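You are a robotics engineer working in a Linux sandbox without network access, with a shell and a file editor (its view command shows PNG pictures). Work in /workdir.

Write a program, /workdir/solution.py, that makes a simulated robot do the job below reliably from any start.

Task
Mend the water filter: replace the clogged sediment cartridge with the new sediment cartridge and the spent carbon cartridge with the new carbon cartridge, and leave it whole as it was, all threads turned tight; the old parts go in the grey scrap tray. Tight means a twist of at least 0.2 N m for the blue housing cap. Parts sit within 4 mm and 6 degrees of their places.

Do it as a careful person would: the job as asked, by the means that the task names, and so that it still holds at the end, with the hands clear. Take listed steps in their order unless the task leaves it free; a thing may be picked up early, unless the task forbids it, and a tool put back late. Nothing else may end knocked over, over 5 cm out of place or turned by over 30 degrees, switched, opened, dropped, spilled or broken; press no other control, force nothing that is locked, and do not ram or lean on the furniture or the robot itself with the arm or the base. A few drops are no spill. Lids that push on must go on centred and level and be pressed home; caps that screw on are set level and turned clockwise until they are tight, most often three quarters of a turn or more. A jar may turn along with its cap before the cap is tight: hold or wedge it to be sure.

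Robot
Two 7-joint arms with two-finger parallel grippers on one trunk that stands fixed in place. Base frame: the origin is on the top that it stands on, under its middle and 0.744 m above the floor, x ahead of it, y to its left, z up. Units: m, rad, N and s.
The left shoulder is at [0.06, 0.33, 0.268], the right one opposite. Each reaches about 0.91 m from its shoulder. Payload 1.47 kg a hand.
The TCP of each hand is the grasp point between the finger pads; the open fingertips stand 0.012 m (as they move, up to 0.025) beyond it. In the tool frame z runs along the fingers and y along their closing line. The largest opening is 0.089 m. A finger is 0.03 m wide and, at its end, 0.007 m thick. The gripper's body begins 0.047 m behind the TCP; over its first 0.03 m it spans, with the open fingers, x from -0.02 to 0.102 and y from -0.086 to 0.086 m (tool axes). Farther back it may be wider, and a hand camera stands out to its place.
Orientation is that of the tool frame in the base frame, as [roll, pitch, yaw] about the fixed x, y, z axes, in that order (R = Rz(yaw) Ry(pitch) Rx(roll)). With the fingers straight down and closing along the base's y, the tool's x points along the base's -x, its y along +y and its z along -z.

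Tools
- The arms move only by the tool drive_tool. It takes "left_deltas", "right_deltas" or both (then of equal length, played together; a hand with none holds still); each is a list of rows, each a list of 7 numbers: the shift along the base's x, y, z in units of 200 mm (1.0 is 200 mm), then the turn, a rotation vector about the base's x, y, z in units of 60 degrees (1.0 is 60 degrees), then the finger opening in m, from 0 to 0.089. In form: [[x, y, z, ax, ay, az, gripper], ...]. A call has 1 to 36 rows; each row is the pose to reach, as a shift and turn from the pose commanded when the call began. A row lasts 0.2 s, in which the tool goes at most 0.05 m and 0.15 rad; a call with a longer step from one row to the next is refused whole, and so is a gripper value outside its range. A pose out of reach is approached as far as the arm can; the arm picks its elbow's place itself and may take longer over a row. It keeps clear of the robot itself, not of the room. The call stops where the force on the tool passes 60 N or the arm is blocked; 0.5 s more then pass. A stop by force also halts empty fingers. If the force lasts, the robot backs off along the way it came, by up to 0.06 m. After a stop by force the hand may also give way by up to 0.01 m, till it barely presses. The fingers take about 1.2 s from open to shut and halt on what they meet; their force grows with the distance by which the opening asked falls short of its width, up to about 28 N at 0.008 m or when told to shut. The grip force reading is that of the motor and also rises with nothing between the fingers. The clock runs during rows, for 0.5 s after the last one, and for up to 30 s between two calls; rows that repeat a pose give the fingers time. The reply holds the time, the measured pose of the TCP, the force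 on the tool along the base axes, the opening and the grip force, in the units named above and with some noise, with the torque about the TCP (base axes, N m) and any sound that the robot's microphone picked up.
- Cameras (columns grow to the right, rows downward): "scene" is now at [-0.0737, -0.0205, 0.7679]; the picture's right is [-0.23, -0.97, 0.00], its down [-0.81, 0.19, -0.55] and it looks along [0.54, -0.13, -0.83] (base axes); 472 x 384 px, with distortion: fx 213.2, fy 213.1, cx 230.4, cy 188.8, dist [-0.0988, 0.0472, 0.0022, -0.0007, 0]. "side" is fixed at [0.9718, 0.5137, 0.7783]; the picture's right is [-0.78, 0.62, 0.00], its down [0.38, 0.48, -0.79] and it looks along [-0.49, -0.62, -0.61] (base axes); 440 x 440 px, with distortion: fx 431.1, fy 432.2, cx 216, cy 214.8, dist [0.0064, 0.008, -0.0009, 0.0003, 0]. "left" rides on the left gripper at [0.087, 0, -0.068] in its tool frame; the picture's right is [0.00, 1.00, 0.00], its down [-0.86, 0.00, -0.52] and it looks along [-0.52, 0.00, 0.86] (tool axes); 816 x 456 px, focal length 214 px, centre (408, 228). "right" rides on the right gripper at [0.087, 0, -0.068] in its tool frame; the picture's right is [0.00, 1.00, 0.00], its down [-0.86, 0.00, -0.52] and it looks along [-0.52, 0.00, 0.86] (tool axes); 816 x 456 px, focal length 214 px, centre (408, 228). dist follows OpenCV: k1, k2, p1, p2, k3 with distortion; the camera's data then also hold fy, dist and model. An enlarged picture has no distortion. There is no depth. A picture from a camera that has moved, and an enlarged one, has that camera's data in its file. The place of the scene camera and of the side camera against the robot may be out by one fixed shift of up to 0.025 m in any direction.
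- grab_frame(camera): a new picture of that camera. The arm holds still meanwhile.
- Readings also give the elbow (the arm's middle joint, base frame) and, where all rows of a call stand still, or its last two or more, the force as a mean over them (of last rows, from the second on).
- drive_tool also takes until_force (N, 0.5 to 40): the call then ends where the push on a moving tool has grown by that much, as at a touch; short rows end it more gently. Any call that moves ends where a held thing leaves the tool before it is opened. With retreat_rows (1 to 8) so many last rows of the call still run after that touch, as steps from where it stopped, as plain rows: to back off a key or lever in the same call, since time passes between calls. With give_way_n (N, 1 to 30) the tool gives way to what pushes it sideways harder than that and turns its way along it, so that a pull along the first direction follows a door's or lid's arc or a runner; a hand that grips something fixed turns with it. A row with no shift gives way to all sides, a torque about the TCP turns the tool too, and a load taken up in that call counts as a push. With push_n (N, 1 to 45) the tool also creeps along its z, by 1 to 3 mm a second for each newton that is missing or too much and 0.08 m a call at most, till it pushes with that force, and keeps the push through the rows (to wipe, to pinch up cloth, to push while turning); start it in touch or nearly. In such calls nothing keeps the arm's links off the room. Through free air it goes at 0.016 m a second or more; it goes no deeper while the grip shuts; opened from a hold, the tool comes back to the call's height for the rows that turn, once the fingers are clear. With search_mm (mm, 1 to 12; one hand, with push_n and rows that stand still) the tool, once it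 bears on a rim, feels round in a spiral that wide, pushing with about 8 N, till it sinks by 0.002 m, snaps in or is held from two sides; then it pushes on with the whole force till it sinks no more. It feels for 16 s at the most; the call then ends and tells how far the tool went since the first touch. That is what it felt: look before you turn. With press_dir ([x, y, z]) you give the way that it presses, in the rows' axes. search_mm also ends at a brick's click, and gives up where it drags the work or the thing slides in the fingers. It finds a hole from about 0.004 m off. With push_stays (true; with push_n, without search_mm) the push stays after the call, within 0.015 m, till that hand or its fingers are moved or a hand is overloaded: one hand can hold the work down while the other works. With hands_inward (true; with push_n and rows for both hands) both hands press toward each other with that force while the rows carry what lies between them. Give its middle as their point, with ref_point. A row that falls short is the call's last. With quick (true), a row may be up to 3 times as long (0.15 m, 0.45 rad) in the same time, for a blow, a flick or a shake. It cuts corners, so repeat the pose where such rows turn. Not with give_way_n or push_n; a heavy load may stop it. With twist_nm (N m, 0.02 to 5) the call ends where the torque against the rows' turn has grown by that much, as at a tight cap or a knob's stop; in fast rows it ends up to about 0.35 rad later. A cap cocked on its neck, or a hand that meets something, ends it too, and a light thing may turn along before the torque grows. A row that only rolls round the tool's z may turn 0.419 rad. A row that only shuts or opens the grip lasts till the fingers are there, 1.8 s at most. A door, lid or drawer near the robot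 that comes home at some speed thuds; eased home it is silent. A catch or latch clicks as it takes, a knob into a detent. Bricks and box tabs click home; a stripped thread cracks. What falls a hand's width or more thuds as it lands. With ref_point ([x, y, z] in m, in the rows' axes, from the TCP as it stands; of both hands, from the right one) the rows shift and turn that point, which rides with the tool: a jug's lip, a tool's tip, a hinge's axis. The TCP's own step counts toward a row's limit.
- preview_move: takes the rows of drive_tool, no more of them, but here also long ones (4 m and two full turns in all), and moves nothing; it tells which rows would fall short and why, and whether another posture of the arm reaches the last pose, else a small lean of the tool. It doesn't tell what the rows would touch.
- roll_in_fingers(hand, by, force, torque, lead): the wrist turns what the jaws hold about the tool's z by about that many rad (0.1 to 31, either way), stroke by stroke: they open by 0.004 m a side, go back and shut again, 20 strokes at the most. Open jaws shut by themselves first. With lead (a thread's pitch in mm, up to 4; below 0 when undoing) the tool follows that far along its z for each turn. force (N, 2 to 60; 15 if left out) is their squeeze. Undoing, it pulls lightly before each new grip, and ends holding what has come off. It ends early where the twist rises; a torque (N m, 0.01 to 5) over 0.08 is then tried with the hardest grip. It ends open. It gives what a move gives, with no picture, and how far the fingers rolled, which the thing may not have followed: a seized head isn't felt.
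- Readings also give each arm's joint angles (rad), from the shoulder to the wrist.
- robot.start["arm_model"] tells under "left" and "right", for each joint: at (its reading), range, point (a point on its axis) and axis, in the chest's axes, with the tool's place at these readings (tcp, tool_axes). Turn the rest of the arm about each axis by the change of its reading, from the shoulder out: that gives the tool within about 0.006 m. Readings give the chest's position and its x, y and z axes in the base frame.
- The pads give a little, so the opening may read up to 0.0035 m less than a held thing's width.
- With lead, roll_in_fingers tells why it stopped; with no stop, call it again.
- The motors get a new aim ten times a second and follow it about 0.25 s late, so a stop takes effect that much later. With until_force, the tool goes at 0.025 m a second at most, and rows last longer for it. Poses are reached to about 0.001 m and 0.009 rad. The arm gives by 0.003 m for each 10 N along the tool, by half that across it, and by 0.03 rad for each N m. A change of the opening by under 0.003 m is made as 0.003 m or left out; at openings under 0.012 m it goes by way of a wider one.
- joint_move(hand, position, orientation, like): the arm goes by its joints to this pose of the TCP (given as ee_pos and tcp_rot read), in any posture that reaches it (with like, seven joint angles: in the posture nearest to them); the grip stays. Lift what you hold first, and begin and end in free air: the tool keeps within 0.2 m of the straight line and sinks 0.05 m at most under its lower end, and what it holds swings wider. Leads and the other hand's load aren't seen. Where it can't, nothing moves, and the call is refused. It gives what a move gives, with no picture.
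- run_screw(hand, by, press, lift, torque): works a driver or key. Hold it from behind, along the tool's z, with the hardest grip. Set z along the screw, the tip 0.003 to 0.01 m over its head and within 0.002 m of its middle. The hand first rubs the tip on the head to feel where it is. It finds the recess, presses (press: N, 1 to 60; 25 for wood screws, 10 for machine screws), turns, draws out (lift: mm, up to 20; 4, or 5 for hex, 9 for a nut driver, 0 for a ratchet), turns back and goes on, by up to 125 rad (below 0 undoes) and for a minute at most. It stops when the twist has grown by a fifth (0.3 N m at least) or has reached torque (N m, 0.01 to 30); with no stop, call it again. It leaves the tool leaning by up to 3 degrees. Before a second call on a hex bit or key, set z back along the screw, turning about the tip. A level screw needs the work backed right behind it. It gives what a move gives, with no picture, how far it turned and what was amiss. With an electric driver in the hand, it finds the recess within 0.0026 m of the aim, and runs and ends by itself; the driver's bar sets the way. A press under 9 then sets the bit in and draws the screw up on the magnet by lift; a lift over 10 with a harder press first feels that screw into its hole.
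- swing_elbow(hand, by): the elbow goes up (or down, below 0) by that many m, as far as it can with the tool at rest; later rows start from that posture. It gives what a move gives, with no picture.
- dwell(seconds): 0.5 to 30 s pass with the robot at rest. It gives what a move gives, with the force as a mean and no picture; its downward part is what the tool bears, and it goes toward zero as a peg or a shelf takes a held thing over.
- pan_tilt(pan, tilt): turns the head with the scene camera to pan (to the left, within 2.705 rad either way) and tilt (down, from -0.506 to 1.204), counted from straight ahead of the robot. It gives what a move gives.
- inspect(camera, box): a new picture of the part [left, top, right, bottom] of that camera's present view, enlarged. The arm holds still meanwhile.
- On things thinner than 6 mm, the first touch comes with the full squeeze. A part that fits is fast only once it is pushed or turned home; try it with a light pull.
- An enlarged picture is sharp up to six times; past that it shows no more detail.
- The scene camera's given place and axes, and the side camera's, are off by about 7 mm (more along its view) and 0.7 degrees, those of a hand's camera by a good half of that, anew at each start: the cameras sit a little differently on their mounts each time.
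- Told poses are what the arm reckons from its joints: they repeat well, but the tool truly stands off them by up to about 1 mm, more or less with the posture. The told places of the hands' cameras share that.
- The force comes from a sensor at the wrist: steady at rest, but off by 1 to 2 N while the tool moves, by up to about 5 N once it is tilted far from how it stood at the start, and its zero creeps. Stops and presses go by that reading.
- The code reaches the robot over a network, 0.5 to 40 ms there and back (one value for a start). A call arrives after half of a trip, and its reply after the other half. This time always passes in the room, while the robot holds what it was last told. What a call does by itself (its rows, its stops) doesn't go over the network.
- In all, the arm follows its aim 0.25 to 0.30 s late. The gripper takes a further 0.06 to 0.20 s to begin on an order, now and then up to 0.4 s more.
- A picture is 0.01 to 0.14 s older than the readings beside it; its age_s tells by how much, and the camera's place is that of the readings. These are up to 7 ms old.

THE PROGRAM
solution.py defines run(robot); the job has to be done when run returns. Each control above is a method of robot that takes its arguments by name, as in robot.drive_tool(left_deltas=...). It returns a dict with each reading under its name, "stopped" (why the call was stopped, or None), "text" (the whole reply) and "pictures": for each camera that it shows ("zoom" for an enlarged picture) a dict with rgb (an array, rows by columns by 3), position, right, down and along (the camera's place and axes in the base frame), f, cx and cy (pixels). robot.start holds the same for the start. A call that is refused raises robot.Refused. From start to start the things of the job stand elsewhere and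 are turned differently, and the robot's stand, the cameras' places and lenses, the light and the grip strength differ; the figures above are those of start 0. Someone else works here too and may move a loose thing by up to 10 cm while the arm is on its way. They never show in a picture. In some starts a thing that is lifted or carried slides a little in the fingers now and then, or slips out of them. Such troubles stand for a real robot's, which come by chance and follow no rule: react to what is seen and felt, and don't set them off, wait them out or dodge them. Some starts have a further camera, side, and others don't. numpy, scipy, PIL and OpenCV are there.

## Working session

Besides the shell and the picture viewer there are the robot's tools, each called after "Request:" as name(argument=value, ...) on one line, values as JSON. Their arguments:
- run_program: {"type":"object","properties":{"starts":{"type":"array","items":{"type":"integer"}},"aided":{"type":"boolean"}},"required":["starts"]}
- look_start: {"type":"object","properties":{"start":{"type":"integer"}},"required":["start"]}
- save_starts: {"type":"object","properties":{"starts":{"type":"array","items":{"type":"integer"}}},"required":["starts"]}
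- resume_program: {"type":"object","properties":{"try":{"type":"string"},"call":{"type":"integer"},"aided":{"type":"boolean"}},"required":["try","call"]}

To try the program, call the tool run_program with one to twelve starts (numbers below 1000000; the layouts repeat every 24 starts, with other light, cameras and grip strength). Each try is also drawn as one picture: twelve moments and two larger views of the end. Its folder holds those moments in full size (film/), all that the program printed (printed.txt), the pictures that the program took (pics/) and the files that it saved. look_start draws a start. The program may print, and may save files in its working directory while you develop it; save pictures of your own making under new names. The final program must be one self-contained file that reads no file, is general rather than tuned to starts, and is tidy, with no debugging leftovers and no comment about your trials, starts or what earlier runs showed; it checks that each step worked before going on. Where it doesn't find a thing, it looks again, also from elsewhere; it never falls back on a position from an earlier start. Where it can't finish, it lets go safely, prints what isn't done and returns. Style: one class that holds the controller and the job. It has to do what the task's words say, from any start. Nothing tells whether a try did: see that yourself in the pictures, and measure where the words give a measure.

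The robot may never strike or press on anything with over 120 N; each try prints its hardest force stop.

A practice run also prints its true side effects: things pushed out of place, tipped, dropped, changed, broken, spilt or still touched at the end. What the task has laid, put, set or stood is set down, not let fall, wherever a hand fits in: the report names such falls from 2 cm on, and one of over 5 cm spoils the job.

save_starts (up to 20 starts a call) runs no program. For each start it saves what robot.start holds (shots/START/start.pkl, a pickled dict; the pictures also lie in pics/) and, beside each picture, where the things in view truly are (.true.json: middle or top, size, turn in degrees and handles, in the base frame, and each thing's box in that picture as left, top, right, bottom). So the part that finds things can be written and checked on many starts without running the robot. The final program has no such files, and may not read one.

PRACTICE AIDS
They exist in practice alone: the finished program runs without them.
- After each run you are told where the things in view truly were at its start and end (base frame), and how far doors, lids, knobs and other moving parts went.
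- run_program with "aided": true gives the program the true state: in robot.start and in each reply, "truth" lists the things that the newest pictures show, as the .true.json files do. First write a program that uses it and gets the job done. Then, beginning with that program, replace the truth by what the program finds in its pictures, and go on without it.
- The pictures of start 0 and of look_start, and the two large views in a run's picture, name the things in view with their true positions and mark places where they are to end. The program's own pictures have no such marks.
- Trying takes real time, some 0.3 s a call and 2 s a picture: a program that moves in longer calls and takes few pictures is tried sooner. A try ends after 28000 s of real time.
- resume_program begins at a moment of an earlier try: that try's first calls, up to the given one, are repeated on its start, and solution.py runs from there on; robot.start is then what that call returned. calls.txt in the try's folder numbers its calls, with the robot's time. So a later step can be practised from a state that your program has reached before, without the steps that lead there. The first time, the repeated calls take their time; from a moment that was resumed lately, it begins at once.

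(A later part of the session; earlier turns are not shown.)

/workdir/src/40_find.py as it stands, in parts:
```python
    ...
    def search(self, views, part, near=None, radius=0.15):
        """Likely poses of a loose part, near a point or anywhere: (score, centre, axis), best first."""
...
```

```bash
cd /workdir && cat > t38.py <<'E'
import glob,re,numpy as np
np.set_printoptions(linewidth=200,suppress=True,precision=2)
nJ=0
for d in sorted(glob.glob('runs/*_start*')):
    if int(d[5:8])<19: continue
    try: L=open(d+'/log.txt').read().split('\n')
    except: continue
    q={}; o=[]; last=None
    for l in L:
        m=re.search(r'#(\d+) \. ([lr])(J?) t([\d.]+) .* q\[([^]]*)\]',l)
        if m:
            n=np.array(eval(m[5])); h=m[2]; last=h
            if m[3]:
                nJ+=1
                if h in q and (n[5]<-0.1) and q[h][5]>0: o.append(f'  ok  #{m[1]} {q[h]} -> {n}')
                if h in q and np.abs(n-q[h])[:6].max()>1.3: o.append(f'  BIG #{m[1]} {q[h]} -> {n}')
            q[h]=n
        if 'REFUSED joint' in l:
            m=re.search(r"'like': array\((\[[^]]*\])",l)
            if m: o.append(f'  REF {q.get(last)} -> {np.array(eval(m[1]))} {l.split("joint_move")[1][:25]}')
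    if o: print(d); print('\n'.join(o[:8]))
print(nJ)
E
python3 t38.py | cut -c1-150 | tail -120
```

```text
  ok  #80 [ 0.74  0.18 -0.18  1.97 -1.13  0.05  1.12] -> [ 0.97  0.47  0.04  2.07 -1.63 -0.75  1.61]
  REF [0.89 0.3  0.61 2.26 0.52 0.65 2.19] -> [ 0.07  0.33  0.6   1.66  0.65  1.44 -2.3 ]  it found no way there; n
runs/024_start130
  ok  #34 [ 0.38 -0.02  0.04  2.17  0.2   0.33  0.64] -> [ 0.48 -0.07 -0.04  2.52  0.42 -0.49  1.89]
runs/024_start135
  ok  #43 [ 0.59  0.39  0.73  1.99 -1.1   0.18 -1.67] -> [ 0.8   0.07  0.44  1.88 -1.72 -0.19 -1.81]
  ok  #138 [ 0.77  0.22 -0.16  2.06 -1.2   0.07  0.59] -> [ 1.06  0.51  0.04  2.21 -1.7  -0.73  0.79]
  ok  #188 [ 0.74  0.21 -0.12  2.06 -1.23  0.08  0.62] -> [ 1.08  0.51  0.03  2.21 -1.72 -0.73  0.81]
  ok  #237 [ 0.75  0.21 -0.13  2.05 -1.25  0.08  0.64] -> [ 1.06  0.5   0.04  2.21 -1.72 -0.72  0.81]
runs/024_start63
  ok  #28 [ 1.02 -0.88  0.    2.42 -0.    1.61 -1.46] -> [ 0.44 -1.06 -0.07  2.1  -2.8  -1.49  1.12]
  BIG #28 [ 1.02 -0.88  0.    2.42 -0.    1.61 -1.46] -> [ 0.44 -1.06 -0.07  2.1  -2.8  -1.49  1.12]
  BIG #29 [ 0.44 -1.06 -0.07  2.1  -2.8  -1.49  1.12] -> [ 1.75 -1.21  0.    2.53  0.    1.49 -1.84]
  ok  #35 [ 1.75 -1.21  0.04  2.53 -0.    1.46 -2.11] -> [ 0.54 -1.05 -0.08  2.08 -2.79 -1.46  0.59]
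  BIG #35 [ 1.75 -1.21  0.04  2.53 -0.    1.46 -2.11] -> [ 0.54 -1.05 -0.08  2.08 -2.79 -1.46  0.59]
  BIG #36 [ 0.54 -1.05 -0.08  2.08 -2.79 -1.46  0.59] -> [ 1.09 -0.83 -0.    2.42 -0.    1.55 -2.01]
  ok  #83 [ 0.73  0.05 -0.07  2.2  -0.7   0.16  1.47] -> [ 1.09  0.27  0.08  2.42 -0.9  -0.59  2.04]
runs/025_start135
  ok  #58 [ 0.35  0.4   0.88  2.28 -0.33  0.76  1.53] -> [ 0.5   0.28  0.38  2.17 -0.97 -0.13  0.78]
runs/025_start159
  ok  #56 [ 0.34  0.52  1.07  2.12 -0.39  0.52  1.55] -> [ 0.63  0.25  0.57  1.93 -1.13 -0.17  0.67]
  REF [ 1.05 -0.04  0.14  2.57  0.54  0.55  1.15] -> [ 0.95  0.06  0.16  2.37  0.3  -0.15  0.48]  it found no way there; n
  REF [ 0.98 -0.19  0.08  2.5   0.42  0.72  1.01] -> [ 1.06  0.05  0.05  2.56  0.35 -0.15  0.52]  it found no way there; n
  ok  #93 [ 0.74 -0.35  0.48  2.59  0.82  0.7   0.98] -> [ 0.94 -0.19  0.11  2.63  0.32 -0.13  0.36]
  ok  #285 [ 0.71  0.26  0.04  1.96 -0.39  0.11 -0.84] -> [ 0.94  0.24 -0.    2.13  0.27 -0.47 -0.44]
runs/025_start63
  ok  #94 [ 1.32  0.05 -0.18  2.48  0.61  0.05  0.6 ] -> [ 1.27 -0.18 -0.11  2.62  0.26 -0.78  0.28]
runs/027_start222
  ok  #39 [-0.64 -0.05 -0.02  2.57 -0.3   0.28  0.5 ] -> [-1.04  0.08  0.33  2.61 -0.96 -0.3   0.22]
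runs/027_start223
  ok  #38 [ 0.13 -0.12  0.02  2.64 -0.09  0.16 -0.7 ] -> [ 0.18 -0.03  0.21  2.65  0.55 -0.43 -0.39]
  ok  #68 [-0.54  0.18  0.15  2.26 -0.13  0.29  0.52] -> [-0.7   0.2   0.41  2.45 -0.69 -0.32  0.15]
runs/028_start226
  REF [ 0.15  0.3  -0.5   1.5   1.09  1.44 -2.34] -> [-0.12  0.12  0.    2.02  1.08  1.56  0.64]  it found no way there; n
  REF [-0.11  0.12 -0.59  1.57  1.46  1.49 -2.33] -> [0.04 0.09 0.1  1.94 1.77 1.81 0.47]  it found no way there; n
  REF [-0.09 -0.44 -0.46  1.67  1.41  1.26 -2.19] -> [-0.24  0.18 -0.01  1.78  0.86  1.31  0.45]  it found no way there; n
  REF [-0.09 -0.44 -0.46  1.67  1.41  1.26 -2.19] -> [ 0.4   0.19 -0.6   2.01  1.23  1.76  0.57]  it found no way there; n
  REF [ 0.32 -0.5  -0.65  1.72  1.88  1.31 -2.68] -> [ 0.03 -0.63 -0.54  1.98  1.    1.4   0.18]  it found no way there; n
  REF [ 0.03 -0.3  -0.55  1.94  1.6   1.25 -2.45] -> [ 0.76  0.36 -0.53  1.95  1.06  2.    0.63]  it found no way there; n
  REF [ 0.03 -0.3  -0.55  1.94  1.6   1.25 -2.45] -> [ 0.78  0.45 -1.1   1.99  1.44  2.07  0.5 ]  it found no way there; n
runs/028_start230
  ok  #36 [ 0.16  0.46 -0.02  1.85 -0.17  0.22  0.09] -> [ 0.04  0.29  0.08  2.31 -0.24 -0.38  0.1 ]
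runs/028_start231
  REF [ 1.03  0.17 -0.1   2.29  0.79  0.74  1.01] -> [ 0.96 -0.02 -0.12  2.28  0.27 -0.17  1.  ]  it found no way there; n
  ok  #97 [ 1.15 -0.08 -0.35  2.37  0.93  0.17  0.84] -> [ 1.31  0.08 -0.12  2.6   0.6  -0.44  0.49]
runs/029_start240
  ok  #287 [ 1.24 -1.13 -0.2   2.32 -0.47  1.82 -1.21] -> [-0.27 -0.33  0.12  1.82 -2.88 -1.48 -1.04]
  BIG #287 [ 1.24 -1.13 -0.2   2.32 -0.47  1.82 -1.21] -> [-0.27 -0.33  0.12  1.82 -2.88 -1.48 -1.04]
  BIG #288 [-0.27 -0.33  0.12  1.82 -2.88 -1.48 -1.04] -> [ 1.49 -1.42 -0.58  2.62 -0.61  1.85 -2.83]
runs/029_start241
  ok  #472 [ 1.29 -0.78 -0.01  2.37 -0.    1.55 -2.  ] -> [ 0.7  -0.78  0.1   2.02 -2.83 -1.46  0.68]
  BIG #472 [ 1.29 -0.78 -0.01  2.37 -0.    1.55 -2.  ] -> [ 0.7  -0.78  0.1   2.02 -2.83 -1.46  0.68]
  BIG #473 [ 0.7  -0.78  0.1   2.02 -2.83 -1.46  0.68] -> [ 1.24 -0.86  0.    1.92  0.01  1.43 -1.01]
  REF [ 1.3   0.36  0.1   1.16 -0.04  1.48 -1.77] -> [ 1.38  0.51  0.    1.16  0.    1.47 -1.79]  it found no way there; n
  REF [ 1.46  0.22 -0.21  1.3   0.1   1.4  -1.84] -> [ 1.38  0.51  0.    1.16  0.    1.47 -1.79]  it found no way there; n
  REF [ 0.91  0.49 -0.38  1.31 -0.11  1.32 -1.8 ] -> [ 1.38  0.51  0.    1.16  0.    1.47 -1.79]  it found no way there; n
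  REF [ 1.    0.42  0.59  1.16 -0.3   1.5  -1.63] -> [ 1.    0.57  0.6   1.15 -0.31  1.5  -1.63]  it found no way there; n
  REF [ 0.77  0.71  0.32  1.01 -0.39  1.86 -2.12] -> [ 1.    0.57  0.6   1.15 -0.31  1.5  -1.63]  it found no way there; n
runs/029_start244
  REF [ 0.29 -0.18  0.03  2.33  0.18  0.28  0.61] -> [ 0.3   0.01 -0.    2.32 -0.49 -0.39  0.44]  it found no way there; n
runs/029_start256
  ok  #230 [ 0.4  -0.66 -0.41  2.18 -0.18  1.39 -2.01] -> [ 0.54 -0.67  0.07  1.9  -2.6  -1.42  0.47]
  BIG #230 [ 0.4  -0.66 -0.41  2.18 -0.18  1.39 -2.01] -> [ 0.54 -0.67  0.07  1.9  -2.6  -1.42  0.47]
  BIG #231 [ 0.54 -0.67  0.07  1.9  -2.6  -1.42  0.47] -> [ 1.25 -1.03 -0.    2.67 -0.01  1.5  -2.09]
  ok  #251 [ 0.9   0.02  0.07  2.27 -0.83  0.1  -0.81] -> [ 1.19  0.2  -0.35  2.54 -1.36 -0.51 -0.53]
  REF [ 0.21 -0.4  -0.53  1.25 -0.28  1.43 -0.04] -> [ 0.49 -0.22 -0.42  1.57 -0.83  0.76 -0.14]  it found no way there; n
  ok  #494 [ 0.47  0.11 -0.06  1.89 -1.3   0.04 -0.3 ] -> [ 0.92  0.38  0.08  2.14 -1.73 -0.81 -0.55]
runs/030_start246
  ok  #73 [ 0.07 -0.78 -0.31  2.43  0.47  0.64  1.3 ] -> [ 0.58 -0.75 -0.58  2.43  1.08 -0.19  0.03]
  ok  #156 [ 1.32 -0.79 -0.01  2.38 -0.01  1.56 -2.48] -> [ 0.9  -0.78  0.07  2.02 -2.92 -1.43  0.32]
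  BIG #156 [ 1.32 -0.79 -0.01  2.38 -0.01  1.56 -2.48] -> [ 0.9  -0.78  0.07  2.02 -2.92 -1.43  0.32]
  BIG #158 [ 0.7  -0.64  0.13  1.77 -2.82 -1.46  1.71] -> [ 1.2  -0.98  0.01  2.07  0.03  1.35  0.36]
  ok  #213 [ 0.46  0.   -0.1   1.81  0.75  0.59 -1.86] -> [ 0.62 -0.43 -0.39  2.31  1.41 -0.19 -1.83]
runs/030_start247
  REF [-0.52  0.   -0.07  2.47 -0.27  0.29  0.52] -> [-1.01 -0.02  0.39  2.48 -0.92 -0.29  0.25]  it found no way there; n
  ok  #394 [-0.56  0.13  0.13  2.32 -0.19  0.27  0.61] -> [-0.79  0.19  0.42  2.44 -0.8  -0.3   0.23]
  ok  #1106 [ 1.1  -0.11  0.06  2.1   0.    1.15 -0.  ] -> [ 2.35 -0.5  -0.4   1.51  2.39 -1.48 -2.53]
  BIG #1106 [ 1.1  -0.11  0.06  2.1   0.    1.15 -0.  ] -> [ 2.35 -0.5  -0.4   1.51  2.39 -1.48 -2.53]
  BIG #1107 [ 2.35 -0.5  -0.4   1.51  2.39 -1.48 -2.53] -> [ 1.08 -1.03  0.03  2.31  0.11  1.3  -1.12]
  REF [ 1.06  0.02  0.26  1.78 -0.05  1.02 -0.91] -> [ 0.97  0.31  0.6   1.35 -0.17  1.53 -1.13]  it found no way there; n
  REF [ 0.68  0.04  0.64  1.33 -0.36  1.4  -1.34] -> [ 0.97  0.31  0.6   1.35 -0.17  1.53 -1.13]  it found no way there; n
  REF [ 0.49  0.46  0.59  0.9  -0.36  1.58 -0.94] -> [ 0.97  0.31  0.6   1.35 -0.17  1.53 -1.13]  it found no way there; n
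runs/030_start251
  ok  #161 [ 0.87  0.19  0.01  2.01 -0.65  0.47 -0.42] -> [ 0.69  0.17  0.03  2.22 -0.74 -0.3  -0.13]
runs/030_start255
  ok  #56 [ 0.77  0.17 -0.16  1.82 -1.44  0.15 -0.26] -> [ 1.09  0.42  0.01  1.86 -2.01 -0.6  -0.54]
  ok  #100 [0.83 0.06 0.26 2.52 0.56 0.22 0.82] -> [ 0.8  -0.05  0.23  2.72  0.27 -0.43  0.48]
  ok  #803 [-0.08 -0.58 -0.2   2.59  0.77  0.44  0.01] -> [ 0.24 -0.62 -0.36  2.64  1.49 -0.21 -0.61]
  ok  #837 [ 0.06 -0.75 -0.21  2.67  0.76  0.49 -0.44] -> [ 0.3  -0.72 -0.37  2.68  1.47 -0.21 -0.81]
runs/031_start270
  ok  #42 [-0.83 -0.11  0.13  2.6  -0.29  0.26  0.53] -> [-1.13  0.1   0.36  2.64 -0.96 -0.3   0.19]
runs/031_start271
  REF [-0.15 -0.03 -0.11  2.55 -0.91  0.26 -0.64] -> [-0.42  0.09 -0.01  2.54 -1.21 -0.38 -0.2 ]  it found no way there; n
  ok  #43 [-0.17 -0.05 -0.15  2.44 -0.86  0.01 -0.77] -> [-0.24 -0.   -0.29  2.49 -1.09 -0.5  -0.46]
runs/032_start271
  REF [-0.58 -0.01 -0.05  2.54 -0.27  0.25  0.56] -> [-1.05  0.03  0.39  2.54 -0.92 -0.3   0.26]  it found no way there; n
  REF [-0.09 -0.09 -0.07  2.35 -0.62  0.19  0.38] -> [-0.64  0.16  0.47  2.54 -1.15 -0.44  0.24]  it found no way there; n
  REF [-0.   -0.24  0.1   2.31 -0.27  0.31  0.24] -> [-0.63  0.15  0.41  2.42 -0.93 -0.38  0.39]  it found no way there; n
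  REF [-0.   -0.24  0.1   2.31 -0.27  0.31  0.24] -> [-0.31  0.18  0.05  2.42 -0.84 -0.47  0.13]  it found no way there; n
  REF [-0.21 -0.55  0.23  2.23 -0.53  0.44  0.46] -> [-0.36 -0.16  0.06  2.4  -1.25 -0.38  0.29]  it found no way there; n
  ok  #43 [-0.02 -0.67  0.23  2.66 -0.61  0.28  0.66] -> [-0.02 -0.09  0.11  2.66 -0.88 -0.55  0.52]
  BIG #44 [-0.02 -0.09  0.11  2.66 -0.88 -0.55  0.52] -> [ 1.63 -1.71 -1.51  2.88  0.66 -0.36 -1.8 ]
  REF [ 1.63 -1.71 -1.51  2.88  0.66 -0.36 -1.8 ] -> [-0.63  0.61  0.    2.52 -1.42 -1.25  0.01]  it found no way there; n
runs/032_start274
  ok  #505 [-0.06 -0.07  0.16  2.46 -0.14  0.35  1.15] -> [ 0.04 -0.01  0.13  2.72 -0.32 -0.39  1.67]
  ok  #544 [ 1.02  0.68  0.02  1.63 -0.61  0.55 -0.39] -> [ 0.86  0.66  0.03  1.85 -0.51 -0.14 -0.12]
runs/032_start278
  ok  #37 [-0.12  0.63  0.3   1.73  0.24  0.22 -0.93] -> [-0.32  0.49  0.59  2.29  0.43 -0.38 -0.63]
runs/033_start279
  ok  #58 [1.27 0.11 0.   2.01 0.29 0.21 0.78] -> [ 1.25  0.02 -0.03  1.89 -0.56 -0.11  0.02]
  ok  #76 [ 0.8   0.29  0.46  1.81 -0.21  0.21  1.12] -> [ 0.92  0.23  0.29  1.62 -0.98 -0.21  0.35]
  ok  #116 [1.34 0.33 0.06 2.15 0.82 0.66 1.23] -> [ 1.18  0.28  0.05  2.37  0.43 -0.13  0.6 ]
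runs/033_start283
  ok  #75 [ 0.13 -0.06  0.01  2.4  -0.3   0.46  0.16] -> [ 0.14 -0.1  -0.04  2.46 -0.69 -0.24  0.17]
runs/033_start285
  REF [-0.29 -0.    0.06  2.27 -0.17  0.3   0.56] -> [-0.47  0.02  0.4   2.45 -0.7  -0.31  0.18]  it found no way there; n
  ok  #47 [-0.35 -0.32 -0.29  2.18 -0.36  0.13  0.17] -> [-0.67 -0.29  0.22  2.59 -0.75 -0.22  0.  ]
runs/033_start286
  ok  #375 [ 0.88 -0.42  0.07  2.6  -0.12  0.57  1.97] -> [ 0.68  0.13 -0.02  2.45 -0.65 -0.22  1.27]
12856
```

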